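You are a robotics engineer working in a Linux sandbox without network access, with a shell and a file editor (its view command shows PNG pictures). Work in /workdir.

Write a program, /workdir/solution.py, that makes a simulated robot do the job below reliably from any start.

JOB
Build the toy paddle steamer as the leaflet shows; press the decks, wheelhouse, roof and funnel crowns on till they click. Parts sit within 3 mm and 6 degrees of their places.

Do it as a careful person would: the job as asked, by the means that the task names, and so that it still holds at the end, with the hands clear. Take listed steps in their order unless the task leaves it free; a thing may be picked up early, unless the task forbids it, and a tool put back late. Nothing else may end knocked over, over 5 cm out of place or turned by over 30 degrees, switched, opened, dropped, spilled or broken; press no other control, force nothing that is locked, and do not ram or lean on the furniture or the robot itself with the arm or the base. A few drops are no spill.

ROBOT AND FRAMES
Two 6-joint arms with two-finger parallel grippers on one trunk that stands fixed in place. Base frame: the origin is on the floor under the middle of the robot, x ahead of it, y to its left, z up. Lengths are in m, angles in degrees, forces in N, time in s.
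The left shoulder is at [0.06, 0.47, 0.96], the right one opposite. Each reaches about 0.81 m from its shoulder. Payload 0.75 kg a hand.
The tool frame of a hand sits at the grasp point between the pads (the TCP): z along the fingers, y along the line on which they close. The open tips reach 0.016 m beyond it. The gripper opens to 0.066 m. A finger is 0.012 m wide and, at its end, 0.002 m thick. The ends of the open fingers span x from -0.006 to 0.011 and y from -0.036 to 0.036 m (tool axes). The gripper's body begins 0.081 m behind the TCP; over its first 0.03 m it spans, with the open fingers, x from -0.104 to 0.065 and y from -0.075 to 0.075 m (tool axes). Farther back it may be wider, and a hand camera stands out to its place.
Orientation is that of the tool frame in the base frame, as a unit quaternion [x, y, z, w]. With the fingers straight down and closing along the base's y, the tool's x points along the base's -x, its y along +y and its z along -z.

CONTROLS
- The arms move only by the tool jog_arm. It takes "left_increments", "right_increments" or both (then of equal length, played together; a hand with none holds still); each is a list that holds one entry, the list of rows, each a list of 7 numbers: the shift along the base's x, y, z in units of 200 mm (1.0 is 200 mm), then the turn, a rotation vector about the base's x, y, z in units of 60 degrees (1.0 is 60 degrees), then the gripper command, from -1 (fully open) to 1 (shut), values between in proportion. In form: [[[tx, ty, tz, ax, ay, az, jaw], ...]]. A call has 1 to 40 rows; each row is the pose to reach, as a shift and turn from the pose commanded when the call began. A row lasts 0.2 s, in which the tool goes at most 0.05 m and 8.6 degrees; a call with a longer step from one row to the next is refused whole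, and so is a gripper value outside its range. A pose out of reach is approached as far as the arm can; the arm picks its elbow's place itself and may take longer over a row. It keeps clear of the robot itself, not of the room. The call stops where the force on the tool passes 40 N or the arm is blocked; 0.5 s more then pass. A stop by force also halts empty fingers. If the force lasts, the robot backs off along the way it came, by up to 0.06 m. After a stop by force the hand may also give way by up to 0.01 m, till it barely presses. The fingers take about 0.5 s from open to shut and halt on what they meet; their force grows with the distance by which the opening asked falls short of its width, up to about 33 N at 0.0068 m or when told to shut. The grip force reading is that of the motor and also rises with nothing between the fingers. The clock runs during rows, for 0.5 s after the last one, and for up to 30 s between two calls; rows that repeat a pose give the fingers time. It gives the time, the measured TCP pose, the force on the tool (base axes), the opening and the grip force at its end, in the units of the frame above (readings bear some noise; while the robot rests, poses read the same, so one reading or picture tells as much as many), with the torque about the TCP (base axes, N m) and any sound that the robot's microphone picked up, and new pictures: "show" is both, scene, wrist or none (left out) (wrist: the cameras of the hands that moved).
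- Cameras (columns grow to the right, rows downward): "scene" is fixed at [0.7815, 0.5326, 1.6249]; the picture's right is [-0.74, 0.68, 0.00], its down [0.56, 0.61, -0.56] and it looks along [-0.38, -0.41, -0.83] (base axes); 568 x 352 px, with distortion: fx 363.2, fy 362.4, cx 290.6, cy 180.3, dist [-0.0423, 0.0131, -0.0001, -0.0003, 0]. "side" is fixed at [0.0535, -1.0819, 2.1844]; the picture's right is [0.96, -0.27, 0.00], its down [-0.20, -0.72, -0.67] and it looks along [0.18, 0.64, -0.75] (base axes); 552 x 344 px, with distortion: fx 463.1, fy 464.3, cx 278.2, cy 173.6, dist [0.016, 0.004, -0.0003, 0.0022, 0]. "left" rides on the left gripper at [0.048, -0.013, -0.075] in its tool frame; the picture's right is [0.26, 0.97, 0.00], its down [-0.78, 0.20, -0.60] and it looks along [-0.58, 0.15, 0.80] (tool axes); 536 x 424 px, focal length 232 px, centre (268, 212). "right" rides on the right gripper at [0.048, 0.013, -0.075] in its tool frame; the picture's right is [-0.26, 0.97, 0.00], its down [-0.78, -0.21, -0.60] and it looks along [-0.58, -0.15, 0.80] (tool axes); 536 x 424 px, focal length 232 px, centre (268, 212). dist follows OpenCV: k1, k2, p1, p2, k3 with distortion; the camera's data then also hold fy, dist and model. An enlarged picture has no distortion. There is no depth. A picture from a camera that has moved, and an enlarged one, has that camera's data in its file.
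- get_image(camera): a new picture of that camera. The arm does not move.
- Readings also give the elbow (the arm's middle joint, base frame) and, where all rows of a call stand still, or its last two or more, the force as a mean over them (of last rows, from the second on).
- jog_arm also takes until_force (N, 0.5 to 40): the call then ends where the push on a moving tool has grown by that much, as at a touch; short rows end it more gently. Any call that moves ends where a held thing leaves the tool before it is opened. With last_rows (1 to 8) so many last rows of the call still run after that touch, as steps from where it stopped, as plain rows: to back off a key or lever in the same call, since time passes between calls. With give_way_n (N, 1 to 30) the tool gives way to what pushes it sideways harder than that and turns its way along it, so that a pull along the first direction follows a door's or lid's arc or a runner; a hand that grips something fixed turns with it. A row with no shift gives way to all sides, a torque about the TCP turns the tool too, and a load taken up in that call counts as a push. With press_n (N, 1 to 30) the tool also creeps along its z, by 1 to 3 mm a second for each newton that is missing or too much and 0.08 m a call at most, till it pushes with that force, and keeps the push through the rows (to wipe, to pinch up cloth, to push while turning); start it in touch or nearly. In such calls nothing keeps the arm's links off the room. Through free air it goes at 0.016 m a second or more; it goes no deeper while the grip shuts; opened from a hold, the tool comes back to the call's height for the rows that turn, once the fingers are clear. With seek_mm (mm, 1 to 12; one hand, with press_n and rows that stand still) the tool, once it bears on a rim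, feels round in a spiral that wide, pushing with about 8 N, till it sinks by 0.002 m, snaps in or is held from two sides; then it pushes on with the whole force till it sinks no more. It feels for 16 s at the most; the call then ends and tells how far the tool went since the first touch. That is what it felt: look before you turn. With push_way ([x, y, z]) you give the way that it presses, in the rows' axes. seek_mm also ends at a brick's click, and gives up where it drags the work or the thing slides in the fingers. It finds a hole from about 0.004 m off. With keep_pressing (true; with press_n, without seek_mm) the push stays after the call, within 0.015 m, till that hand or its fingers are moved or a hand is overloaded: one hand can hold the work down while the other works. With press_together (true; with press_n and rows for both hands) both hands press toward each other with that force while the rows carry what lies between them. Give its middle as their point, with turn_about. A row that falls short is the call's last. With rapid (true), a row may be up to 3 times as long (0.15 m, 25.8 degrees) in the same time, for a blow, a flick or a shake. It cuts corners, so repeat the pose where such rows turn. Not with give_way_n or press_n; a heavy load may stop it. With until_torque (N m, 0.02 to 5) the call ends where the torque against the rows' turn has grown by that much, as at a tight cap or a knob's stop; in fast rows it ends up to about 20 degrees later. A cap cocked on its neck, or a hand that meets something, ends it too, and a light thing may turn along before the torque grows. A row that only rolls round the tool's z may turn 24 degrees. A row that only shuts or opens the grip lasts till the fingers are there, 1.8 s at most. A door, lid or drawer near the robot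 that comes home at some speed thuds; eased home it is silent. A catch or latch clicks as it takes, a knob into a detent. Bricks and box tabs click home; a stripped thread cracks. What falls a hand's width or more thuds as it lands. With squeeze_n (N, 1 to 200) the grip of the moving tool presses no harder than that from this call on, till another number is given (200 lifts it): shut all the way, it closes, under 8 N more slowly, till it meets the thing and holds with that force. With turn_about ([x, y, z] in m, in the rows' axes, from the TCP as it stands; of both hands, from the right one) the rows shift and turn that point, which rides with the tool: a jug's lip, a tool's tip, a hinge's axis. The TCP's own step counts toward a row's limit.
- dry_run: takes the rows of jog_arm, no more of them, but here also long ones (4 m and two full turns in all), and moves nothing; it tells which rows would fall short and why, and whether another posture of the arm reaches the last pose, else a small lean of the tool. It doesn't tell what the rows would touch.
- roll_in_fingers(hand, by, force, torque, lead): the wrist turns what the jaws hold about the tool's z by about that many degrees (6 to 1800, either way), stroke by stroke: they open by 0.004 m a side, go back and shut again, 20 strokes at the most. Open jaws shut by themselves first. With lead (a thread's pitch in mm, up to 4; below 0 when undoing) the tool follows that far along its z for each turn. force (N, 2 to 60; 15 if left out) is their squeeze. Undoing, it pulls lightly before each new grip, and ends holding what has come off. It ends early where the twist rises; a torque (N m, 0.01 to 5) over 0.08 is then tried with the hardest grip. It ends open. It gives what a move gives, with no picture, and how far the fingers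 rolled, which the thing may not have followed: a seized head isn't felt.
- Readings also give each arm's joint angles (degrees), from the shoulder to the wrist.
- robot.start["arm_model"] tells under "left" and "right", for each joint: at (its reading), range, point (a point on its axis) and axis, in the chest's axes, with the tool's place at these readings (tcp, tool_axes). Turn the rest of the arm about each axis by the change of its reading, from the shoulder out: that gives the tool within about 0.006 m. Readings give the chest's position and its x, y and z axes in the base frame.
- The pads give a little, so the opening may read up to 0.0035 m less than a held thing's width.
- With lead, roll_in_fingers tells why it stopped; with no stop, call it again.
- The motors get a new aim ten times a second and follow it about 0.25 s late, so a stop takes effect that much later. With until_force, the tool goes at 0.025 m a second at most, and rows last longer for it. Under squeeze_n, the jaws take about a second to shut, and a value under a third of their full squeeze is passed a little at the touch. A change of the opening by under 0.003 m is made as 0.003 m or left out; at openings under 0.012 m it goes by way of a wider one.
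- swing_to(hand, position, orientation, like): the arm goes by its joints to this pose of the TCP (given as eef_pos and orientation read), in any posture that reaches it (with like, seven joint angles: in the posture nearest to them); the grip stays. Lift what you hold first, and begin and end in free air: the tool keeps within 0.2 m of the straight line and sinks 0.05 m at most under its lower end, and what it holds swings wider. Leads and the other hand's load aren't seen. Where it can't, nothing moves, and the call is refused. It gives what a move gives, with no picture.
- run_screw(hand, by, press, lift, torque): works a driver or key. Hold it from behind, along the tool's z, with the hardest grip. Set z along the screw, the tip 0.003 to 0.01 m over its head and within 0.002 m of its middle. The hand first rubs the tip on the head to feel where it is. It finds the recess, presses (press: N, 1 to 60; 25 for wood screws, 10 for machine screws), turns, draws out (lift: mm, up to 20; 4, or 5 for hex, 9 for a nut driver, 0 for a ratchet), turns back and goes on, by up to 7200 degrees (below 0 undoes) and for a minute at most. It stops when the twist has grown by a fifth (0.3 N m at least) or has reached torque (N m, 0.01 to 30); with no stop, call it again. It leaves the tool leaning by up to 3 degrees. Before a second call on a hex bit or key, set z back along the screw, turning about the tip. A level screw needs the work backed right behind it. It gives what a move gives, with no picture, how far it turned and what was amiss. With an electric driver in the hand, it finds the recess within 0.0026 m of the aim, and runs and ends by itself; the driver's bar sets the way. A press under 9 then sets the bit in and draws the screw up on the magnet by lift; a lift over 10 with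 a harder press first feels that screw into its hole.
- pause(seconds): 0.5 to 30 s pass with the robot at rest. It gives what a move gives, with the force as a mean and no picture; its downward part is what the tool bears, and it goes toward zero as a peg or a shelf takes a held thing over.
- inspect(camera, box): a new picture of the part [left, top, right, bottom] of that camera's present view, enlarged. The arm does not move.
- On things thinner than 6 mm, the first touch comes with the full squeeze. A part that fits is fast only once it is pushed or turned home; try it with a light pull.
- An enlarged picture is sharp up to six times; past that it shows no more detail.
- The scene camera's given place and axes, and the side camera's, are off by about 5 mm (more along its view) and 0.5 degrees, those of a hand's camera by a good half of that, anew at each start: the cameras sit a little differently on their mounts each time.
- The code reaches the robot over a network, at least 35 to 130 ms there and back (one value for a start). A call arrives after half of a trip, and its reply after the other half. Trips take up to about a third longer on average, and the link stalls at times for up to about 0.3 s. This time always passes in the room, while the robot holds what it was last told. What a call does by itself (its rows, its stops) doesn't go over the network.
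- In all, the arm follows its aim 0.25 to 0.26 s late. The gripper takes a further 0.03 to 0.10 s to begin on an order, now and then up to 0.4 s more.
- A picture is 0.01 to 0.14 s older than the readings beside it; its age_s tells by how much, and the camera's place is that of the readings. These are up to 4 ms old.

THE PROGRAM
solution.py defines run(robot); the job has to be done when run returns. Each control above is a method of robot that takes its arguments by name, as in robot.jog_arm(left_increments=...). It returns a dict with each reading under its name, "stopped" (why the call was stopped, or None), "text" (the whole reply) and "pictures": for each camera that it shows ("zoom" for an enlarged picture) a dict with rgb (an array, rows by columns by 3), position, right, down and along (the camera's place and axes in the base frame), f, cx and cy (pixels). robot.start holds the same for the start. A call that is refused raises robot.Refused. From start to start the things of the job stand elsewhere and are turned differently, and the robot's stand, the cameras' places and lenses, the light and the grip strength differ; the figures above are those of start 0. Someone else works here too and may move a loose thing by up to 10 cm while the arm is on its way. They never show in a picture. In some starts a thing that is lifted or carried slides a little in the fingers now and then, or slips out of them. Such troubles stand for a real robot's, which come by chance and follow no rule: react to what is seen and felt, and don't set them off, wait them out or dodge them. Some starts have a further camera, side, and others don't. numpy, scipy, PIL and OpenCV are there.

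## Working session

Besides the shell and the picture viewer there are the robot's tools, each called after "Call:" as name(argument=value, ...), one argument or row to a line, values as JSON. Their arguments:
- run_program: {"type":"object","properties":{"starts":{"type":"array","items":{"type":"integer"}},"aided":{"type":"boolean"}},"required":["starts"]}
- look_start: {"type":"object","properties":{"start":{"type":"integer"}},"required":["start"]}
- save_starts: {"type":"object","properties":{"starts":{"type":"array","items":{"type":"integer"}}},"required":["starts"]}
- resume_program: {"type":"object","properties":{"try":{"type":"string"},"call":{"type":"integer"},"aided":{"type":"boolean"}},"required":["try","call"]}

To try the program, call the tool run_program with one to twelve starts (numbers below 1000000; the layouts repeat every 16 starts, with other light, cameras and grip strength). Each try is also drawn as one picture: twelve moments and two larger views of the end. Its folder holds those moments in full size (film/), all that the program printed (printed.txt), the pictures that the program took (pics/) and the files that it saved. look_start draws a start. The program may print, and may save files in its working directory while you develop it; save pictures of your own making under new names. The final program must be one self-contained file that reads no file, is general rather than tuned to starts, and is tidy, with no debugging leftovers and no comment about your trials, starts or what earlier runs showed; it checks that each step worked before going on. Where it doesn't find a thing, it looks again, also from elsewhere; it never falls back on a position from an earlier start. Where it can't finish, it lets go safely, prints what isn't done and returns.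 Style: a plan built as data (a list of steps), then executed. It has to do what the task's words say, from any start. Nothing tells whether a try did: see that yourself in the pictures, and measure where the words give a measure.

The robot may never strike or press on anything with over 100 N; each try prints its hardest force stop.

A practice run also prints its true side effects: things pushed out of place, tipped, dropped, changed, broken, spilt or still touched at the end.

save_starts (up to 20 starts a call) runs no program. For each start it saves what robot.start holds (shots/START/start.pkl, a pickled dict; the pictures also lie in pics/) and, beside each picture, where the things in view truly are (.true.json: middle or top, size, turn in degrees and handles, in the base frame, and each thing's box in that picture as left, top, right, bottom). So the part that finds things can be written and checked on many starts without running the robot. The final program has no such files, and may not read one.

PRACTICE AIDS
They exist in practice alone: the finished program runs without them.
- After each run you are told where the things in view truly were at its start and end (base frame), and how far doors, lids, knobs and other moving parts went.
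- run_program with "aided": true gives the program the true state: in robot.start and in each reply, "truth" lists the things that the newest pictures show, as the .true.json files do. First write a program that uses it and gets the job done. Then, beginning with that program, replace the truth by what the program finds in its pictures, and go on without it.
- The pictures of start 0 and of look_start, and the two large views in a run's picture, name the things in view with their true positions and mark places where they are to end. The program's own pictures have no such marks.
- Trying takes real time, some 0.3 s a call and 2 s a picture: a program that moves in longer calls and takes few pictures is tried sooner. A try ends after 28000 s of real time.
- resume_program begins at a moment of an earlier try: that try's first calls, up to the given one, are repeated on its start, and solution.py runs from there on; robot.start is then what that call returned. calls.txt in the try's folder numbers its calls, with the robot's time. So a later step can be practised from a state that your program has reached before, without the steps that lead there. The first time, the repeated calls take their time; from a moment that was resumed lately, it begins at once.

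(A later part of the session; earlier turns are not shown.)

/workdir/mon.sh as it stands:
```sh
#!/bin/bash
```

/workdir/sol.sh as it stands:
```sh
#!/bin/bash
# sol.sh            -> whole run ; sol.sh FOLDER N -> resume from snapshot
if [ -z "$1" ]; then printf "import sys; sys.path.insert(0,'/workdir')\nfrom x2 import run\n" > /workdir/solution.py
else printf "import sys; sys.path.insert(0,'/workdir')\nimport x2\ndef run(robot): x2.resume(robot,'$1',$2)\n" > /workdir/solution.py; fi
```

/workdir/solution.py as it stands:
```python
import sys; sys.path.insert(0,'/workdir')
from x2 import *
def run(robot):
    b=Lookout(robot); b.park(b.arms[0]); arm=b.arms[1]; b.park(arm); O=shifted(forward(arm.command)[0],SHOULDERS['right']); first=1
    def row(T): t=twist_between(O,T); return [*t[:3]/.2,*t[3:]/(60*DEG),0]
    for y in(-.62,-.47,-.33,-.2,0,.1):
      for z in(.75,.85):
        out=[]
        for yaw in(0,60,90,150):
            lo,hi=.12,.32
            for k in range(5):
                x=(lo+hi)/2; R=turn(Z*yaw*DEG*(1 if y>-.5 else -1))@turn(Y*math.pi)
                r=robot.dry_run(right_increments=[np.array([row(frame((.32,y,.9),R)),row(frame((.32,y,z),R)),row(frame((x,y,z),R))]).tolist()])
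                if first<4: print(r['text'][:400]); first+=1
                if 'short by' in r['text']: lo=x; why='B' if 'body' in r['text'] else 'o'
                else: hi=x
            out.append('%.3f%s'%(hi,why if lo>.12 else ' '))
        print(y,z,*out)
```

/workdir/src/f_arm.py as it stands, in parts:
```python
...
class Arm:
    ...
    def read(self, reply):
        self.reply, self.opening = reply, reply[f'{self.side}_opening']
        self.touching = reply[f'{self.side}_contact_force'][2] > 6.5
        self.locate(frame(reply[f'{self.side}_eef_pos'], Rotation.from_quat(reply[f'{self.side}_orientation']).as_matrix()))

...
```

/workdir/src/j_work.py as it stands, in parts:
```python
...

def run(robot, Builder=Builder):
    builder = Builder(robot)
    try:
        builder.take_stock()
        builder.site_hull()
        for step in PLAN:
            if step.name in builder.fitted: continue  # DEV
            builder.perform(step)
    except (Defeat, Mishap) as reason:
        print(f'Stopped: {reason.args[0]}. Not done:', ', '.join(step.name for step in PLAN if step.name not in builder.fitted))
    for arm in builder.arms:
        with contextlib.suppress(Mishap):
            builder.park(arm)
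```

```bash
cd /workdir && cat src/g2_search.py src/d_sight.py
```

```text
from g_bench import *


# ---------------------------------------------------------------- searching by colour

LIGHT = {'white', 'pale', 'steel', 'striped'}
ALIKE = {'white': LIGHT, 'pale': LIGHT | {'grey'}, 'steel': LIGHT | {'grey'}, 'striped': LIGHT | {'orange'},
         'grey': LIGHT | {'grey', 'black'}, 'brown': {'brown', 'orange', 'red'}, 'yellow': {'yellow', 'orange'},
         'cream': {'cream', 'yellow'}, 'dusk': set(COLOURS), 'black': set(COLOURS) - {'white', 'cream'}}


@functools.cache
def silhouette(kind, direction):
    """Points on a part and just beside it as seen along a direction, their colours and their weights."""
    shape, sight = kind.shape, unit(np.array(direction, float))
    across = np.linalg.svd(sight[None])[2][1:]
    flat = (shape.corners - shape.middle) @ across.T
    step = math.sqrt(ConvexHull(flat).volume / 300)
    margin = max(1, 2.5 * MM / step)
    (u0, v0), (u1, v1) = flat.min(0) - (margin + 1.4) * step, flat.max(0) + (margin + 1.4) * step
    grid = np.moveaxis(np.mgrid[u0:u1:step, v0:v1:step], 0, -1)
    rays = unit(grid @ across + 50 * sight)
    depth, _, colour, _ = cast([(shape, frame(50 * sight - shape.middle))], rays.reshape(-1, 3))
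    depth, colour = depth.reshape(grid.shape[:2]), colour.reshape(grid.shape[:2])
    gap, nearest = ndimage.distance_transform_edt(np.isinf(depth), return_indices=True)
    points = rays * depth[tuple(nearest)][..., None] + shape.middle - 50 * sight
    inside, beside = np.flatnonzero(gap == 0), np.flatnonzero((gap > margin) & (gap <= margin + 1))
    random = np.random.default_rng(0)
    inside, beside = random.permutation(inside)[:110], random.permutation(beside)[:50]
    weights = np.where(colour.ravel()[inside] == 'dusk', 0.4, 1)
    return (np.insert(points.reshape(-1, 3)[np.r_[inside, beside]], 3, 1, 1).T.astype(np.float32),
            np.array([kind.palette.index(name) for name in colour.ravel()[np.r_[inside, beside]]]),
            np.r_[weights / weights.sum(), np.full(len(beside), 1 / len(beside))])


class Clues:
    """What a view says for and against a part's colours at each pixel, known things aside."""

    def __init__(self, view, kind, things):
        self.view, self.kind, self.camera = view, kind, view.camera
        covers = view.covers(things)
        covered = np.any(list(covers.values()), 0)
        self.votes = np.zeros((len(kind.palette), *view.size[::-1] + 2), np.float32)
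        strictness = 1 if kind.colour in ('white', 'pale', 'steel', 'grey', 'black') else 0.4
        wooden = likeness('table', view.hsv)
        against = (0.2 + 0.6 * wooden * (view.hsv[..., 2] > 0.45)) * ~covered
        self.votes[0, 1:-1, 1:-1] = 0.5 * strictness * (wooden - 1) * ~covered
        for index, colour in enumerate(kind.palette[1:], 1):
            like = view.map_of(colour)
            for other in covers.keys() & ALIKE.get(colour, {colour}):
                like[covers[other] > 0] = 0
            self.votes[index, 1:-1, 1:-1] = like - (1 - like) * against
            self.votes[0, 1:-1, 1:-1] = np.minimum(self.votes[0, 1:-1, 1:-1], -1.6 * strictness * like * (colour == kind.colour))

    def score(self, poses):
        """How well (-1 to 1) the view bears out each of these poses."""
        poses = inverse(self.camera) @ poses
        middles = poses[:, :3, :3] @ self.kind.shape.middle + poses[:, :3, 3]
        rows = np.flatnonzero(self.view.shows(self.view.project(middles), -100))
        directions = np.rint(4 * np.einsum('ni,nij->nj', unit(middles), poses[:, :3, :3]))[rows].astype(int)
        keys, scores = directions @ (81, 9, 1), np.zeros(len(poses))
        lens = np.c_[np.eye(3, 2) * self.view.focal, [*self.view.centre + 1.5, 1]]
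        projections = (lens @ poses[:, :3]).swapaxes(0, 1).astype(np.float32)
        for key, first in zip(*np.unique(keys, return_index=True)):
            points, colours, weights = silhouette(self.kind, tuple(directions[first]))
            chosen = rows[keys == key]
            across, down, ahead = projections[:, chosen] @ points
            columns, lines = (across / ahead).astype(int), (down / ahead).astype(int)
            places = np.ravel_multi_index((colours, lines, columns), self.votes.shape, mode='clip')
            scores[chosen] = self.votes.take(places) @ weights
        return np.maximum(scores, scores / 4)

    def proposals(self, rotations, spots):
        """The few poses about these spots on the table that this view favours most."""
        shape, eye, floor = self.kind.shape, self.camera[:3, 3], spots[0, 2]
        spots = spots + Z * shape.middle[2]
        pixels = self.view.project(carry(inverse(self.camera), spots))
        shown = self.view.shows(pixels, 0)
        window = round(1.3 * shape.girth * self.view.focal / (eye[2] - floor))
        density = cv2.blur(self.votes[1, 1:-1, 1:-1].clip(0), (window, window))
        spots = spots[shown][density[tuple(np.rint(pixels[shown]).astype(int).T[::-1])] > 0.1]
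        heights = floor - ((shape.corners - shape.middle) @ rotations[:, 2].T).min(0)
        middles = eye + (spots - eye)[:, None] * ((heights - eye[2]) / (spots[:, 2:] - eye[2]))[..., None]
        poses = frame(middles - rotations @ shape.middle, rotations).reshape(-1, 4, 4)
        return leaders(shape, poses, self.score(poses), 8)


def leaders(shape, poses, scores, count):
    """The best poses with a positive score, no two of them at one place."""
    middles, chosen = poses[:, :3, :3] @ shape.middle + poses[:, :3, 3], []
    while len(chosen) < count and (scores > 0).any():
        chosen.append(scores.argmax())
        scores = np.where(length(middles - middles[chosen[-1]]) < 0.7 * shape.radius, 0, scores)
    return poses[chosen]


@functools.cache
def attitudes(kind, ups):
    """The rotations that point one of these directions of a part upward, look-alikes left out."""
    step = np.clip(5 * MM / kind.shape.radius, 10 * DEG, 20 * DEG)
    kept = np.zeros((0, 3, 3))
    for up, yaw in itertools.product(ups, np.arange(0, math.tau, step)):
        rotation = turn(Z * yaw) @ Rotation.align_vectors([Z], [up])[0].as_matrix()
        if not (np.einsum('aij,bij->ab', kept, rotation @ kind.turns[:, :3, :3]) > 1 + 2 * math.cos(0.6 * step)).any():
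            kept = np.concatenate([kept, rotation[None]])
    return kept


def polish(clues, pose, deviations):
    """Climb from a pose to the one that all views together favour."""
    middle, random = clues[0].kind.shape.middle, np.random.default_rng(0)
    for scale in (1, 1, 0.7, 0.5, 0.35, 0.25):
        twists = random.standard_normal((120, 6)) * np.sqrt(np.diag(deviations)) * scale
        rotations = Rotation.from_rotvec(twists[:, 3:]).as_matrix() @ pose[:3, :3]
        poses = frame(carry(pose, middle) + twists[:, :3] - rotations @ middle, rotations)
        best = np.argsort(-sum(clue.score(poses) for clue in clues))[:5]
        pose = nudged(pose @ frame(middle), twists[best].mean(0)) @ frame(-middle)
    return pose


def merits(clues, poses):
    """How well the two best views bear out each pose, less what any view holds against it."""
    scores = np.sort([clue.score(poses) for clue in clues], 0)
    return scores[-2:].mean(0) + scores.clip(max=0).sum(0) / 2


def search(clues, ground, floor, ups, lifts, tilt=0):
    """Poses at which the views seem to show a part, with their merits, the best first."""
    kind, poses, loose = clues[0].kind, [np.zeros((0, 4, 4))], len(ups) > 1
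    pitch, margin = 2 * MM + kind.shape.girth / 7, max(2 * kind.shape.girth - 50 * MM, (4 + 20 * loose) * MM)
    spots = np.mgrid[0.15:0.8:pitch, -0.72:0.62:pitch, :1].reshape(3, -1).T + Z * floor
    spots = spots[ground.inland(spots) > -margin - 15 * MM]
    for clue in clues:
        for pose in clue.proposals(attitudes(kind, ups), spots):
            toward = clue.camera[:3, 3] - carry(pose, kind.shape.middle)
            poses.append(shifted(pose, np.outer(lifts, toward / toward[2]) * MM))
    poses = np.concatenate(poses)
    poses, found = poses[ground.inland(carry_all(poses, kind.shape.middle[None])[:, 0]) > -margin], []
    deviations = spread(2.5, 2.5, 2 * (len(lifts) > 1), tilt * loose, tilt * loose, 12 if loose else 6)
    for pose in leaders(kind.shape, poses, merits(clues, poses), 8):
        pose = polish([clue for clue in clues if clue.score(pose[None])[0] > 0], pose, deviations)
        found.append((merits(clues, pose[None])[0], pose))
    return sorted(found, key=lambda pair: -pair[0])


def adopt(bench, clues, pose, covariance, least):
    """Take a found part among the known things, provided that its edges fit in the best views.

    A part that has a front is tried both ways round.
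    """
    belief, kind = bench.belief, clues[0].kind
    before = best = None, belief.mean, belief.covariance
    scores = np.array([clue.score(pose[None])[0] for clue in clues])
    for yaw in (0, 180) if kind in (MAIN_DECK, UPPER_DECK) else (0,):
        _, belief.mean, belief.covariance = before
        thing = Thing(kind, bench.table, inverse(bench.table.pose) @ pose @ at(yaw=yaw), covariance)
        fits = (bench.measure(clues[index].view, thing) for index in np.argsort(-scores) if scores[index])
        qualities = list(itertools.islice((quality for quality in fits if quality is not None), 8))
        bench.note('adopt', kind.name, yaw, 'least %.2f' % least, np.round(qualities, 2), thing.pose[:3, 3].round(3), thing.pose[2, :3].round(2))  # DEV
        if qualities and np.mean(qualities[:3]) > least:
            least, best = np.mean(qualities[:3]), (thing, belief.mean, belief.covariance)
    thing, belief.mean, belief.covariance = best
    if thing:
        bench.things.append(thing)
    return thing


class Ground:
    """Where the table is bare or bears known things, as seen in some views.

    What lies behind that top is taken for leaflet stands.
    """
    CELL = 4 * MM
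    GRID = np.moveaxis(np.mgrid[0:1:CELL, -0.8:0.8:CELL, :1][..., 0], 0, -1)

    def __init__(self, views, things, floor):
        grid, wood, total = self.GRID + Z * floor, 0, 0.004
        for view in views:
            points = carry(inverse(view.camera), grid)
            seen = ~np.any(list(view.covers(things).values()), 0)
            layers = np.stack([seen, seen * likeness('table', view.hsv) * (view.hsv[..., 2] > 0.35)], -1)
            layers = cv2.remap(layers.astype(np.float32), view.project(points).astype(np.float32), None, cv2.INTER_LINEAR)
            weight = (points[..., 2] > 0.01) * unit(view.camera[:3, 3] - grid)[..., 2] ** 4
            total, wood = total + weight * layers[..., 0], wood + weight * layers[..., 1]
        top = (wood > 0.6 * total) | self.under(thing.corners for thing in things)
        labels = ndimage.label(ndimage.binary_opening(ndimage.binary_closing(top, iterations=2), iterations=4))[0]
        top = labels == 1 + np.bincount(labels.ravel())[1:].argmax()
        top = ndimage.binary_fill_holes(top | ndimage.binary_closing(top, np.ones((3, 3)), 10))
        self.depth = (ndimage.distance_transform_edt(top) - ndimage.distance_transform_edt(~top)) * self.CELL
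        nearest = ndimage.distance_transform_edt(~top, return_indices=True)[1]
        rows, columns = np.indices(top.shape)
        self.behind = np.where(rows - nearest[0] > abs(columns - nearest[1]), -self.depth, 0).astype(np.float32)

    def under(self, outlines):
        """The cells beneath any of these sets of corners."""
        mask = np.zeros(self.GRID.shape[:2], np.uint8)
        for corners in outlines:
            cv2.fillConvexPoly(mask, cv2.convexHull(np.stack(self.cells(corners)[::-1], -1)), 1)
        return mask > 0

    def inland(self, points):
        """How far within the table's free top these points lie."""
        return self.depth[self.cells(points)]

    def cells(self, points):
        cells = np.rint((points[..., :2] - self.GRID[0, 0, :2]) / self.CELL).astype(np.int32)
        return tuple(np.moveaxis(np.clip(cells, 0, np.int32(self.GRID.shape[:2]) - 1), -1, 0))
from c_parts import *


# ---------------------------------------------------------------- pictures

WOOD = np.array([0.80, 0.69, 0.53], np.float32)     # the table's colour once balanced

# Ranges of hue (degrees), saturation and value in a balanced picture.
COLOURS = {
    'table': ((27, 38), (0.26, 0.56), (0.25, 1.20)),
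    'beech': ((26, 38), (0.36, 0.72), (0.25, 1.20)),
    'red': ((-15, 10), (0.40, 1.00), (0.14, 1.30)),
    'orange': ((13, 27), (0.68, 1.00), (0.22, 1.30)),
    'yellow': ((35, 58), (0.64, 1.00), (0.25, 1.40)),
    'cream': ((42, 58), (0.41, 0.85), (0.40, 1.40)),
    'green': ((85, 142), (0.33, 1.00), (0.12, 1.20)),
    'teal': ((152, 198), (0.30, 1.00), (0.12, 1.20)),
    'blue': ((208, 242), (0.35, 1.00), (0.14, 1.30)),
    'brown': ((16, 27), (0.60, 0.95), (0.18, 0.68)),
    'white': ((-180, 180), (0.00, 0.21), (0.50, 2.00)),
    'pale': ((-180, 180), (0.00, 0.28), (0.45, 2.00)),
    'steel': ((-180, 180), (0.00, 0.17), (0.45, 2.00)),
    'grey': ((-180, 180), (0.00, 0.22), (0.18, 0.62)),
    'dusk': ((-180, 180), (0.00, 1.00), (0.00, 0.50)),
    'black': ((-180, 180), (0.00, 1.00), (0.00, 0.28)),
}


def likeness(colour, hsv):
    """How well (0 to 1) each of these pixels passes for a colour."""
    if colour == 'striped':
        return np.maximum(likeness('orange', hsv), likeness('white', hsv))
    (h0, h1), (s0, s1), (v0, v1) = COLOURS[colour]
    hue = 180 - abs(180 - abs(hsv[..., 0] - (h0 + h1) / 2)) - (h1 - h0) / 2
    saturation = np.maximum(s0 - hsv[..., 1], hsv[..., 1] - s1)
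    value = np.maximum(v0 - hsv[..., 2], hsv[..., 2] - v1)
    return np.clip(1 - np.maximum(hue / 4, np.maximum(saturation, value) / 0.08), 0, 1)


def camera_pose(picture):
    axes = np.array([picture['right'], picture['down'], picture['along']], float).T
    return frame(picture['position'], turn(turn_vector(axes)))


def wood_colour(picture):
    """The colour that the table has in a picture which shows much of it."""
    pixels = picture['rgb'][::4, ::4].astype(np.float32) / 255
    hue, saturation, value = cv2.split(cv2.cvtColor(pixels, cv2.COLOR_RGB2HSV))
    wooden = (abs(hue - 39) < 17) & (abs(saturation - 0.33) < 0.19) & (value > 0.35)
    return np.median(pixels[wooden & (value >= np.percentile(value[wooden], 30))], axis=0)


def sharpened(whole, tiles):
    """A picture at twice its size, with (box, enlarged picture) tiles pasted in."""
    rgb = cv2.resize(whole['rgb'], None, fx=2, fy=2, interpolation=cv2.INTER_CUBIC)
    for (left, top, right, bottom), tile in tiles:
        part = rgb[2 * top:2 * bottom, 2 * left:2 * right]
        part[:] = np.minimum(cv2.resize(tile['rgb'], part.shape[1::-1]) * (part.mean() / tile['rgb'].mean()), 255)
    return dict(whole, rgb=rgb, **{key: 2 * whole[key] for key in ('f', 'cx', 'cy')})


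class Picture:
    """A hand camera's picture, colour-balanced on the table's wood."""

    def __init__(self, picture, wood):
        self.focal = picture['f']
        self.centre = np.array([picture['cx'], picture['cy']]) - 0.5
        raw = cv2.GaussianBlur(picture['rgb'].astype(np.float32) / 255, (0, 0), 0.8)
        self.size = np.array(raw.shape[1::-1])
        self.rgb = raw * (WOOD / wood)

    def hsv(self):
        return cv2.cvtColor(self.rgb, cv2.COLOR_RGB2HSV)

    def map_of(self, colour):
        """How well each pixel passes for a colour, its surroundings considered."""
        like = likeness(colour, self.hsv)
        if colour == 'striped':
            for stripe in ('orange', 'white'):
                like *= ndimage.maximum_filter(like * likeness(stripe, self.hsv), round(self.focal / 12))
            like = ndimage.grey_closing(like, 5)
        if colour == 'pale':
            around = cv2.medianBlur((self.hsv[..., 1] * 255).astype(np.uint8), min(round(self.focal / 5) | 1, 255))
            like *= np.clip((np.minimum(around / 255, 0.4) - self.hsv[..., 1] - 0.035) / 0.05, 0, 1)
        return like

    def project(self, points):
        """The pixels of points given in the camera's frame."""
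        return points[..., :2] / np.maximum(points[..., 2:], 0.005) * self.focal + self.centre

    def rays(self, pixels):
        flat = (pixels - self.centre) / self.focal
        return unit(np.concatenate([flat, np.ones_like(flat[..., :1])], -1))

    def shows(self, pixels, border=3):
        return ((pixels >= border) & (pixels <= self.size - 1 - border)).all(-1)

    def sample(self, pixels):
        return cv2.remap(self.rgb, pixels.astype(np.float32), None, cv2.INTER_LINEAR,
                         borderMode=cv2.BORDER_REPLICATE)


# ---------------------------------------------------------------- fitting a shape to edges

class Outline:
    """Points on the edges that a shape would show; poses are in the camera's frame."""

    def __init__(self, picture, shape, pose, others):
        segments = shape.segments(-pose[:3, 3] @ pose[:3, :3])
        distance = length(carry(pose, shape.middle))
        which, along = dotted(segments, max(shape.radius / 45, 1 * MM, 3 * distance / picture.focal))
        step = segments[which, 1] - segments[which, 0]
        local = segments[which, 0] + along[:, None] * step
        points = carry(pose, local)
        placed = [(shape, pose)] + others
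        rows = np.flatnonzero(picture.shows(picture.project(points)))
        step = unit(step) @ pose[:3, :3].T
        grazing = 1 / np.maximum(length(np.cross(step, unit(points))), 0.25)
        rows = rows[cast(placed, unit(points[rows]))[0] > length(points[rows]) - 1.3 * MM * grazing[rows]]
        points, step, count = points[rows], step[rows], len(rows)
        pixels = picture.project(points)
        tangent = unit(picture.project(points + step * 0.1 * MM) - pixels)
        across = tangent[:, ::-1] * (1, -1)
        gap = np.maximum(0.4 * MM * picture.focal / points[:, 2:], 1.3)
        sides = np.concatenate([pixels - gap * across, pixels + gap * across])
        depth, owner, colour, normal = (
            values.reshape(2, count, *values.shape[1:]) for values in cast(placed, picture.rays(sides)))
        depth = np.minimum(depth, 9) - length(points)
        slack = (1.5 * MM + 4 * gap[:, 0] * points[:, 2] / picture.focal) * grazing[rows]
        rim = (colour[0] != colour[1]) | (owner[0] != owner[1])
        crease = (np.sum(normal[0] * normal[1], -1) < 0.8) | (abs(depth[0] - depth[1]) > slack)
        own = ((owner == 0) & (abs(depth) < 1.5 * slack)).any(0)
        covered = ((owner > 0) & (depth < -slack)).any(0)
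        keep = (rim | crease) & own & ~covered
        self.which, self.along = which[rows][keep], along[rows][keep]
        self.local, self.pixels, self.across = local[rows][keep], pixels[keep], across[keep]
        self.colours = colour[:, keep]
        self.contrast = self.colours[0] != self.colours[1]

    def evidence(self, picture, reach):
        """For each point, how much each offset across the edge looks like that edge.

        Gives the scores (zero but at gradient peaks) and the offsets' sub-pixel places.
        """
        steps = np.arange(-reach - 3, reach + 4)
        grid = self.pixels[:, None] + steps[:, None] * self.across[:, None]
        along = (self.across[:, ::-1] * (1, -1))[:, None]
        rgb = (picture.sample(grid - along) + picture.sample(grid + along)) / 2
        slope = length(rgb[:, 2:] - rgb[:, :-2])
        before, here, after = slope[:, 1:-3], slope[:, 2:-2], slope[:, 3:-1]
        peak = (here >= before) & (here > after)
        place = steps[3:-3] + np.where(peak, (after - before) / (4 * here - 2 * (before + after) + 1e-9), 0)
        hsv = cv2.cvtColor(rgb, cv2.COLOR_RGB2HSV)
        like = np.zeros((2,) + rgb.shape[:2])
        for colour in set(self.colours.ravel()):
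            for side, chosen in enumerate(self.colours == colour):
                like[side, chosen] = likeness(colour, hsv[chosen])
        own = np.stack([like[0, :, :-6], like[1, :, 6:]])
        beyond = np.stack([like[0, :, 6:], like[1, :, :-6]])
        own = np.maximum(own, np.stack([like[0, :, 1:-5], like[1, :, 5:-1]]))
        own = np.where((self.colours == 'table')[..., None], np.maximum(own, 0.7 * (1 - beyond[::-1])), own)
        fitting = (0.25 + 0.75 * own[0]) * (0.25 + 0.75 * own[1])
        strength = here ** 2 / (here ** 2 + 0.035 ** 2)
        return peak * strength * fitting * np.where(self.contrast, 1, 0.6)[:, None], place

    def offsets(self, picture, pose):
        """The points' offsets across their edges at this pose, and the rates by twist."""
        points = carry(pose, self.local)
        offset = np.sum((picture.project(points) - self.pixels) * self.across, 1)
        depth = points[:, 2:]
        rate = np.c_[self.across, -np.sum(self.across * points[:, :2] / depth, 1)] * picture.focal / depth
        return offset, np.c_[rate, np.cross(points - pose[:3, 3], rate)]


@dataclass
class Fit:
    pose: np.ndarray            # in the camera's frame
    information: np.ndarray     # what the edges tell about a twist of that pose
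    pull: np.ndarray            # and which way they pull it
    quality: float              # the share of the outline that was found
    outline: Outline


DRAWS = np.random.default_rng(0).standard_normal((5, 400, 6))


def root(covariance):
    values, vectors = np.linalg.eigh(covariance)
    return vectors * np.sqrt(np.maximum(values, 1e-14))


def best_draw(score, rates, start):
    """The whitened twist near `start` under which the outline meets most evidence."""
    reach = score.shape[1] // 2
    rows = np.arange(0, len(score), 1 + len(score) // 200)
    score, rates = score[rows], rates[rows]
    steps = np.arange(-reach, reach + 1)
    best, mean, scatter = start, start, np.eye(6) * 1.2
    for draws in DRAWS:
        blur = max(1.0, 0.35 * np.median(length(rates @ scatter)))
        kernel = np.exp(-0.5 * ((steps[:, None] - steps) / blur) ** 2)
        soft = np.pad((score ** 3 @ kernel ** 3) ** (1 / 3), ((0, 0), (1, 1)))
        tries = np.vstack([best, mean + draws @ scatter.T])
        columns = np.clip(np.rint((tries - start) @ rates.T).astype(int) + reach + 1, 0, 2 * reach + 2)
        merit = soft[np.arange(len(rows)), columns].mean(1) - 0.004 * np.sum(tries ** 2, 1)
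        elite = tries[np.argsort(-merit)[:20]]
        best, mean = elite[0], elite[:8].mean(0)
        scatter = root((elite - mean).T @ (elite - mean) / len(elite) + 0.03 * scatter @ scatter.T)
    return best


def fit_shape(picture, shape, pose, covariance, others):
    """Fit a shape to the picture's edges, from a pose known to within `covariance`."""
    scale = root(covariance)
    state = np.zeros(6)
    for coarse in (True, True, False):
        outline = Outline(picture, shape, nudged(pose, scale @ state), others)
        if len(outline.local) < 12:
            return None
        rates = outline.offsets(picture, nudged(pose, scale @ state))[1] @ scale
        doubt = np.percentile(length(rates), 80)
        score, place = outline.evidence(picture, int(np.clip(3 * doubt + 4, 6, 60)) if coarse else 6)
        if coarse:
            state = best_draw(score, rates, state)
        noise = np.hypot(0.35, 0.12 * MM * picture.focal / carry(pose, outline.local)[:, 2])
        rows = np.arange(len(score))
        for width in (4, 3, 2, 1.5, 1.5):
            offset, rates = outline.offsets(picture, nudged(pose, scale @ state))
            miss = place - offset[:, None]
            merit = score / (1 + (miss / (width * noise[:, None])) ** 2 / 2) ** 2
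            choice = merit.argmax(1)
            miss, merit = miss[rows, choice], merit[rows, choice]
            weight = merit / noise ** 2 / (1 + merit.sum() / 30)
            information, pull = rates.T @ (rates * weight[:, None]), rates.T @ (weight * miss)
            change = np.linalg.solve(scale.T @ information @ scale + np.eye(6), scale.T @ pull - state)
            state = state + change
        if np.percentile(abs(offset), 90) < 2.5:
            break
    outline.found, outline.merit, outline.miss = place[rows, choice], merit, miss  # DEV
    worth = np.where(outline.contrast, 1, 0.3)
    quality = np.average(np.minimum(merit / 0.35, 1), weights=worth)
    return Fit(nudged(pose, scale @ state), information, pull - information @ scale @ change, quality, outline)
```

```bash
cd /workdir && cat > build.py <<'EOF'
"""Concatenate src into a self-contained file."""
import re,sys
ORDER='a_geom b_solids c_parts d_sight e_belief f_arm g_bench g2_search h_plan i_look j_work'.split()
out=[open('/workdir/src/header.txt').read()]
for f in ORDER:
    L=[l for l in open(f'/workdir/src/{f}.py').read().split('\n') if not re.match(r'from \w+ import \*',l) and '# DEV' not in l]
    out.append('\n'.join(L).strip('\n')+'\n\n\n')
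s=''.join(out).rstrip('\n')+'\n'
s=s.replace('def run(robot, Builder=Builder)','def run(robot)')
assert 'note' not in s.replace('denote','') and 'DEV' not in s
open(sys.argv[1] if len(sys.argv)>1 else '/workdir/solution.py','w').write(s)
compile(s,'s','exec'); print(s.count('\n'),'lines; long:',sum(len(l)>120 for l in s.split('\n')))
EOF
cat > src/header.txt <<'EOF'
"""Builds the toy paddle steamer.

PLAN lists the leaflet's steps and `run` carries them out. The hand cameras find the parts by colour
and measure them by fitting their shapes to edges; the same measurements calibrate the arms.
Each step is checked by the grip's opening, by sight and, where a part has to click, by ear.
"""
EOF
python build.py && cat src/e_belief.py
```

```text
2106 lines; long: 28
from d_sight import *


# ---------------------------------------------------------------- arm kinematics

SHOULDERS = {'left': np.array([0.06, 0.47, 0.96]), 'right': np.array([0.06, -0.47, 0.96])}
AXES = (Z, Y, Y, X, Y, X)
LINKS = np.array([(0, 0, 0), (0.05955, 0, 0.3), (0.3, 0, 0), (0, 0, 0), (0, 0, 0), (0.1998, 0, 0)])
TOOL_AXES = np.array([[0, 0, 1.0], [0, 1, 0], [-1, 0, 0]])


def forward(angles):
    """The tool's pose from the shoulder at these joint angles, and its twist for each joint's turn."""
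    point, rotation, axes, points = np.zeros(3), np.eye(3), [], []
    for axis, angle, link in zip(AXES, angles, LINKS):
        axes.append(rotation @ axis)
        points.append(point)
        rotation = rotation @ turn(axis * angle)
        point = point + rotation @ link
    return frame(point, rotation @ TOOL_AXES), np.c_[np.cross(axes, point - points), axes].T


def joints_for(poses):
    """The joint angles for one tool pose or a stack of them; NaN where out of reach."""
    wrist = poses[..., :3, 3] - LINKS[5, 0] * poses[..., :3, 2]
    span, upper, fore = length(wrist), length(LINKS[1]), LINKS[2, 0]
    crook = math.atan2(LINKS[1, 0], LINKS[1, 2])
    with np.errstate(invalid='ignore'):
        bend = np.arccos((span ** 2 - upper ** 2 - fore ** 2) / (2 * upper * fore))
        rise = np.arccos((span ** 2 + upper ** 2 - fore ** 2) / (2 * span * upper))
    waist = np.arctan2(wrist[..., 1], wrist[..., 0])
    shoulder = math.pi / 2 - crook - rise - np.arcsin(wrist[..., 2] / span)
    elbow = bend + crook - math.pi / 2
    dip = shoulder + elbow
    ahead = np.stack([np.cos(waist) * np.cos(dip), np.sin(waist) * np.cos(dip), -np.sin(dip)], -1)
    beside = np.stack([-np.sin(waist), np.cos(waist), 0 * waist], -1)
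    rest = np.stack([ahead, beside, np.cross(ahead, beside)], -2) @ poses[..., :3, :3] @ TOOL_AXES.T
    return np.stack([waist, shoulder, elbow,
                     np.arctan2(rest[..., 1, 0], -rest[..., 2, 0]),
                     np.arccos(np.clip(rest[..., 0, 0], -1, 1)),
                     np.arctan2(rest[..., 0, 1], rest[..., 0, 2])], -1)


# ---------------------------------------------------------------- what is believed

class Belief:
    """One Kalman filter over the arms' errors, the table's height and all things' poses."""

    def __init__(self):
        self.mean, self.covariance = np.zeros(0), np.zeros((0, 0))

    def new_slot(self):
        self.mean, self.covariance = np.pad(self.mean, (0, 6)), np.pad(self.covariance, (0, 6))
        return slice(len(self.mean) - 6, len(self.mean))

    def reset(self, slot, covariance):
        self.mean[slot] = self.covariance[slot] = self.covariance[:, slot] = 0
        self.covariance[slot, slot] = covariance

    def absorb(self, observer, node, pose, information, pull=np.zeros(6)):
        """Take in a measurement of the node's pose in the observer's frame."""
        prior = self.mean
        for _ in range(2):
            expected, rates = node.seen_from(observer)
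            shared = self.covariance @ rates.T
            gain = shared @ np.linalg.inv(np.eye(6) + information @ rates @ shared)
            miss = twist_between(pose, expected) + rates @ (prior - self.mean)
            self.mean = prior + gain @ (pull - information @ miss)
        reduced = self.covariance - gain @ information @ shared.T
        self.covariance = (reduced + reduced.T) / 2


class Node:
    """A frame whose pose in its parent's frame is a base pose and an uncertain twist."""

    def __init__(self, belief, parent, base, covariance):
        self.belief, self.slot = belief, belief.new_slot()
        self.put(parent, base, covariance)

    def put(self, parent, base, covariance):
        self.parent, self.base = parent, base
        self.belief.reset(self.slot, covariance)

    @property
    def local(self):
        return nudged(self.base, self.belief.mean[self.slot])

    @property
    def pose(self):
        return self.parent.pose @ self.local if self.parent else self.local

    def rates(self):
        """The frame's twist for a change of each entry of the belief."""
        rates = np.zeros((6, len(self.belief.mean)))
        if not self.parent:
            rates[:, self.slot] = np.eye(6)
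            return rates
        rotation = self.parent.pose[:3, :3]
        rates[:, self.slot] = in_axes(rotation)
        return rates + lever(rotation @ self.local[:3, 3]) @ self.parent.rates()

    def seen_from(self, other):
        """The frame's pose in another frame, and the rates of that."""
        own, theirs = self.pose, other.pose
        rates = self.rates() - lever(own[:3, 3] - theirs[:3, 3]) @ other.rates()
        return inverse(theirs) @ own, in_axes(theirs[:3, :3].T) @ rates

    def doubt_from(self, other):
        """The frame's pose in another frame, and the covariance of that."""
        pose, rates = self.seen_from(other)
        return pose, rates @ self.belief.covariance @ rates.T

    def loosen(self, covariance):
        self.belief.covariance[self.slot, self.slot] += covariance

    def fade(self, share, covariance):
        """Forget this share of what is known about the twist, which then has `covariance`."""
        belief, keep = self.belief, math.sqrt(1 - share)
        belief.mean[self.slot] *= keep
        belief.covariance[self.slot] *= keep
        belief.covariance[:, self.slot] *= keep
        self.loosen(covariance * share)

    def attach(self, parent):
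        """From now on ride with another frame, from the present pose."""
        pose, rates = self.seen_from(parent)
        shared = rates @ self.belief.covariance
        self.parent, self.base = parent, pose
        self.belief.mean[self.slot] = 0
        self.belief.covariance[self.slot], self.belief.covariance[:, self.slot] = shared, shared.T
        self.belief.covariance[self.slot, self.slot] = shared @ rates.T


class Linkage(Node):
    """An arm's tool frame: its joints stand at their readings plus uncertain offsets."""

    def __init__(self, belief, shoulder):
        super().__init__(belief, shoulder, None, np.diag((np.array([0.7, 0.5, 0.6, 2, 1.7, 2.5]) * DEG) ** 2))
        self.angles, self.cache = np.zeros(6), (None, None)

    @property
    def offsets(self):
        return self.belief.mean[self.slot]

    def solved(self):
        angles = self.angles + self.offsets
        if not np.array_equal(angles, self.cache[0]):
            self.cache = angles, forward(angles)
        return self.cache[1]

    @property
    def local(self):
        return self.solved()[0]

    def rates(self):
        rates = super().rates()
        rates[:, self.slot] = rates[:, self.slot] @ self.solved()[1]
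        return rates
```

Call:
run_program(
  starts=[48,51],
)

```text
start 48: the program ran to its end; ended at 858 s after 795 calls; force stops 0; side effects: none; picture: runs/035_start48/film.png
truly, at the start (base frame, m): boat hull middle [0.538, 0.081, 0.765], turned -77.0 degrees; ballast bar middle [0.361, 0.073, 0.748], turned -16.0 degrees; clockwork motor middle [0.51, -0.158, 0.751], turned -48.0 degrees; paddle wheel middle [0.44, -0.033, 0.765], turned -90.0 degrees; deck pillar middle [0.345, 0.429, 0.761], turned 120.0 degrees; deck pillar middle [0.462, 0.254, 0.761], turned 57.0 degrees; deck pillar middle [0.443, 0.111, 0.761], turned -154.0 degrees; deck pillar middle [0.598, 0.236, 0.761], turned 9.0 degrees; boat funnel middle [0.627, -0.248, 0.763], turned 98.0 degrees; boat funnel middle [0.681, -0.279, 0.763], turned 62.0 degrees; boat saloon middle [0.414, 0.438, 0.754], turned 103.0 degrees; boat mast middle [0.362, 0.385, 0.792], turned -76.0 degrees; boat flag middle [0.265, 0.329, 0.75], turned 170.0 degrees; life ring middle [0.393, 0.259, 0.77], turned -76.0 degrees; main deck middle [0.498, 0.397, 0.749], turned -77.0 degrees; funnel crown middle [0.574, -0.352, 0.747], turned -2.0 degrees
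truly, at the end (base frame, m): boat hull middle [0.358, 0.049, 0.765], turned 109.0 degrees; ballast bar middle [0.347, 0.079, 0.752], turned -71.0 degrees; clockwork motor middle [0.377, -0.004, 0.755], turned 110.0 degrees; paddle wheel middle [0.4, -0.068, 0.768], turned -70.0 degrees; deck pillar middle [0.324, 0.089, 0.79], turned -54.0 degrees; deck pillar middle [0.363, -0.022, 0.79], turned 88.0 degrees; deck pillar middle [0.399, -0.01, 0.79], turned -166.0 degrees; deck pillar middle [0.36, 0.101, 0.79], turned -44.0 degrees; boat funnel middle [0.374, 0.004, 0.832], turned 142.0 degrees; boat funnel middle [0.362, 0.037, 0.832], turned 146.0 degrees; boat saloon middle [0.361, 0.039, 0.79], turned 109.0 degrees; boat mast middle [0.327, 0.136, 0.81], turned -99.0 degrees; boat flag middle [0.332, 0.123, 0.848], turned 110.0 degrees; life ring middle [0.319, 0.16, 0.781], turned 158.0 degrees; main deck middle [0.36, 0.044, 0.778], turned 109.0 degrees; funnel crown middle [0.362, 0.037, 0.854], turned 50.0 degrees

start 51: the program ran to its end; ended at 1044 s after 905 calls; force stops 0; side effects: none; picture: runs/035_start51/film.png
truly, at the start (base frame, m): boat hull middle [0.499, -0.125, 0.757], turned -102.0 degrees; ballast bar middle [0.37, -0.213, 0.74], turned -28.0 degrees; clockwork motor middle [0.352, -0.321, 0.743], turned -143.0 degrees; paddle wheel middle [0.415, -0.093, 0.757], turned -101.0 degrees; deck pillar middle [0.375, 0.063, 0.753], turned -162.0 degrees; deck pillar middle [0.539, 0.031, 0.753], turned -23.0 degrees; deck pillar middle [0.42, 0.053, 0.753], turned 65.0 degrees; deck pillar middle [0.303, -0.05, 0.753], turned 124.0 degrees; boat funnel middle [0.361, -0.032, 0.755], turned 154.0 degrees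; boat funnel middle [0.408, -0.16, 0.755], turned 12.0 degrees; boat saloon middle [0.521, 0.153, 0.746], turned 81.0 degrees; boat mast middle [0.472, 0.256, 0.784], turned -108.0 degrees; boat flag middle [0.584, 0.034, 0.742], turned -158.0 degrees; life ring middle [0.432, 0.133, 0.762], turned -108.0 degrees; main deck middle [0.603, 0.149, 0.741], turned -94.0 degrees; funnel crown middle [0.43, -0.383, 0.739], turned 64.0 degrees
truly, at the end (base frame, m): boat hull middle [0.411, -0.075, 0.757], turned 130.0 degrees; ballast bar middle [0.391, -0.05, 0.744], turned -50.0 degrees; clockwork motor middle [0.447, -0.117, 0.747], turned -50.0 degrees; paddle wheel middle [0.492, -0.17, 0.76], turned -50.0 degrees; deck pillar middle [0.47, -0.115, 0.782], turned -106.0 degrees; deck pillar middle [0.394, -0.025, 0.782], turned -37.0 degrees; deck pillar middle [0.365, -0.049, 0.782], turned 52.0 degrees; deck pillar middle [0.441, -0.14, 0.782], turned 169.0 degrees; boat funnel middle [0.442, -0.111, 0.824], turned 145.0 degrees; boat funnel middle [0.42, -0.085, 0.824], turned 148.0 degrees; boat saloon middle [0.417, -0.082, 0.782], turned 130.0 degrees; boat mast middle [0.352, -0.004, 0.802], turned -169.0 degrees; boat flag middle [0.36, -0.014, 0.84], turned 130.0 degrees; life ring middle [0.335, 0.016, 0.773], turned -119.0 degrees; main deck middle [0.414, -0.078, 0.77], turned 130.0 degrees; funnel crown middle [0.442, -0.111, 0.846], turned -113.0 degrees
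```

View /workdir/runs/035_start48/film.png

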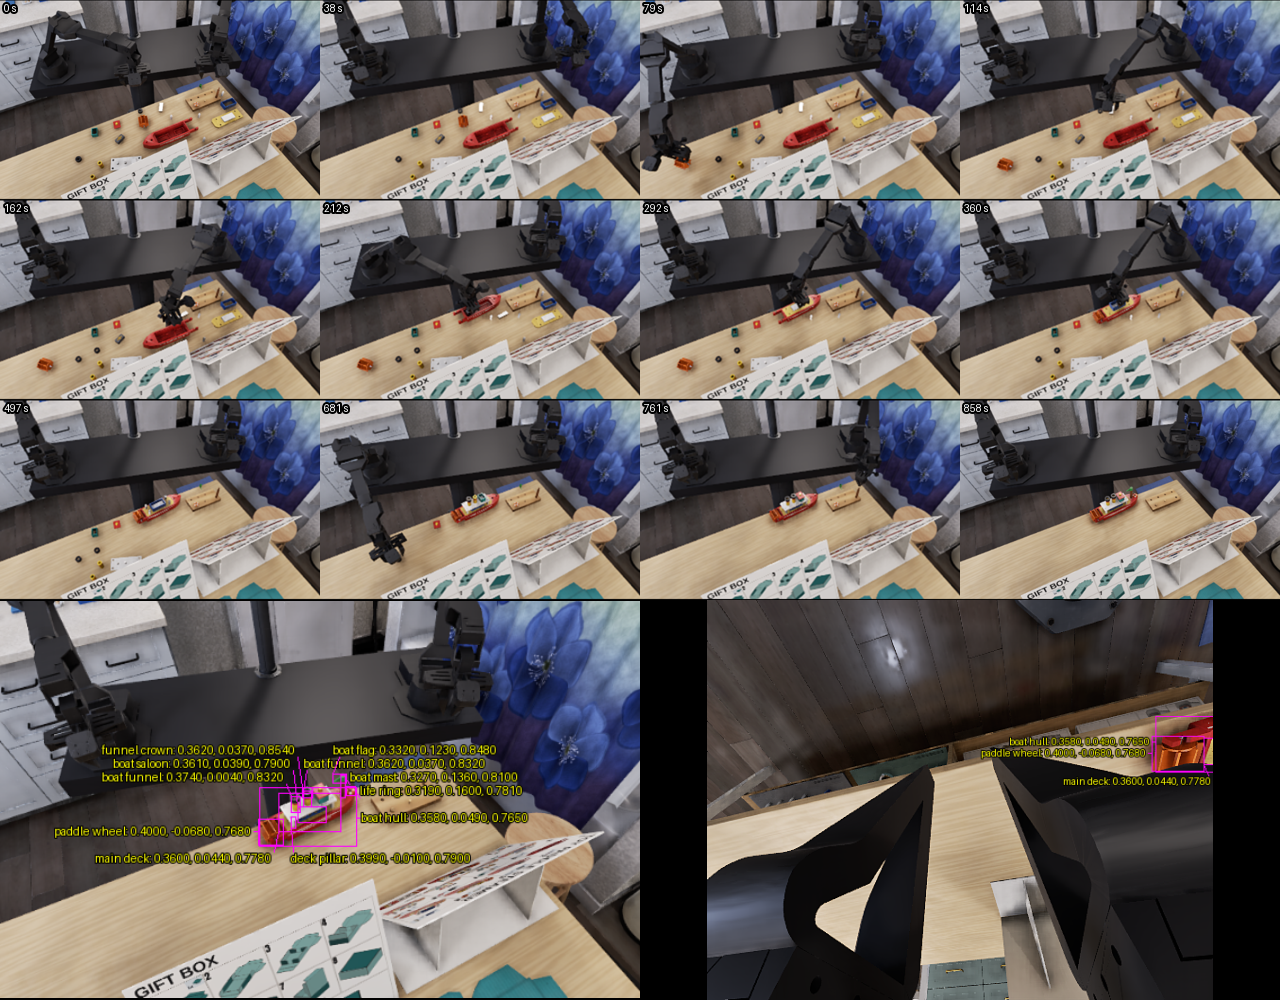

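```bash
cd /workdir && cp solution.py old/solution_035.py && cat runs/035*/printed.txt; grep -c snap runs/035*/calls.txt; du -sh runs/035*; df -h . | tail -1
```

```text
runs/035_start48/calls.txt:0
runs/035_start51/calls.txt:0
80M	runs/035_start48
84M	runs/035_start51
/dev/vda        252G  5.9G   76G   8% /
```

```bash
cd /workdir && ./sol.sh && cat mon.sh; (nohup ./mon.sh >/dev/null 2>&1 &)
```

```text
#!/bin/bash
```

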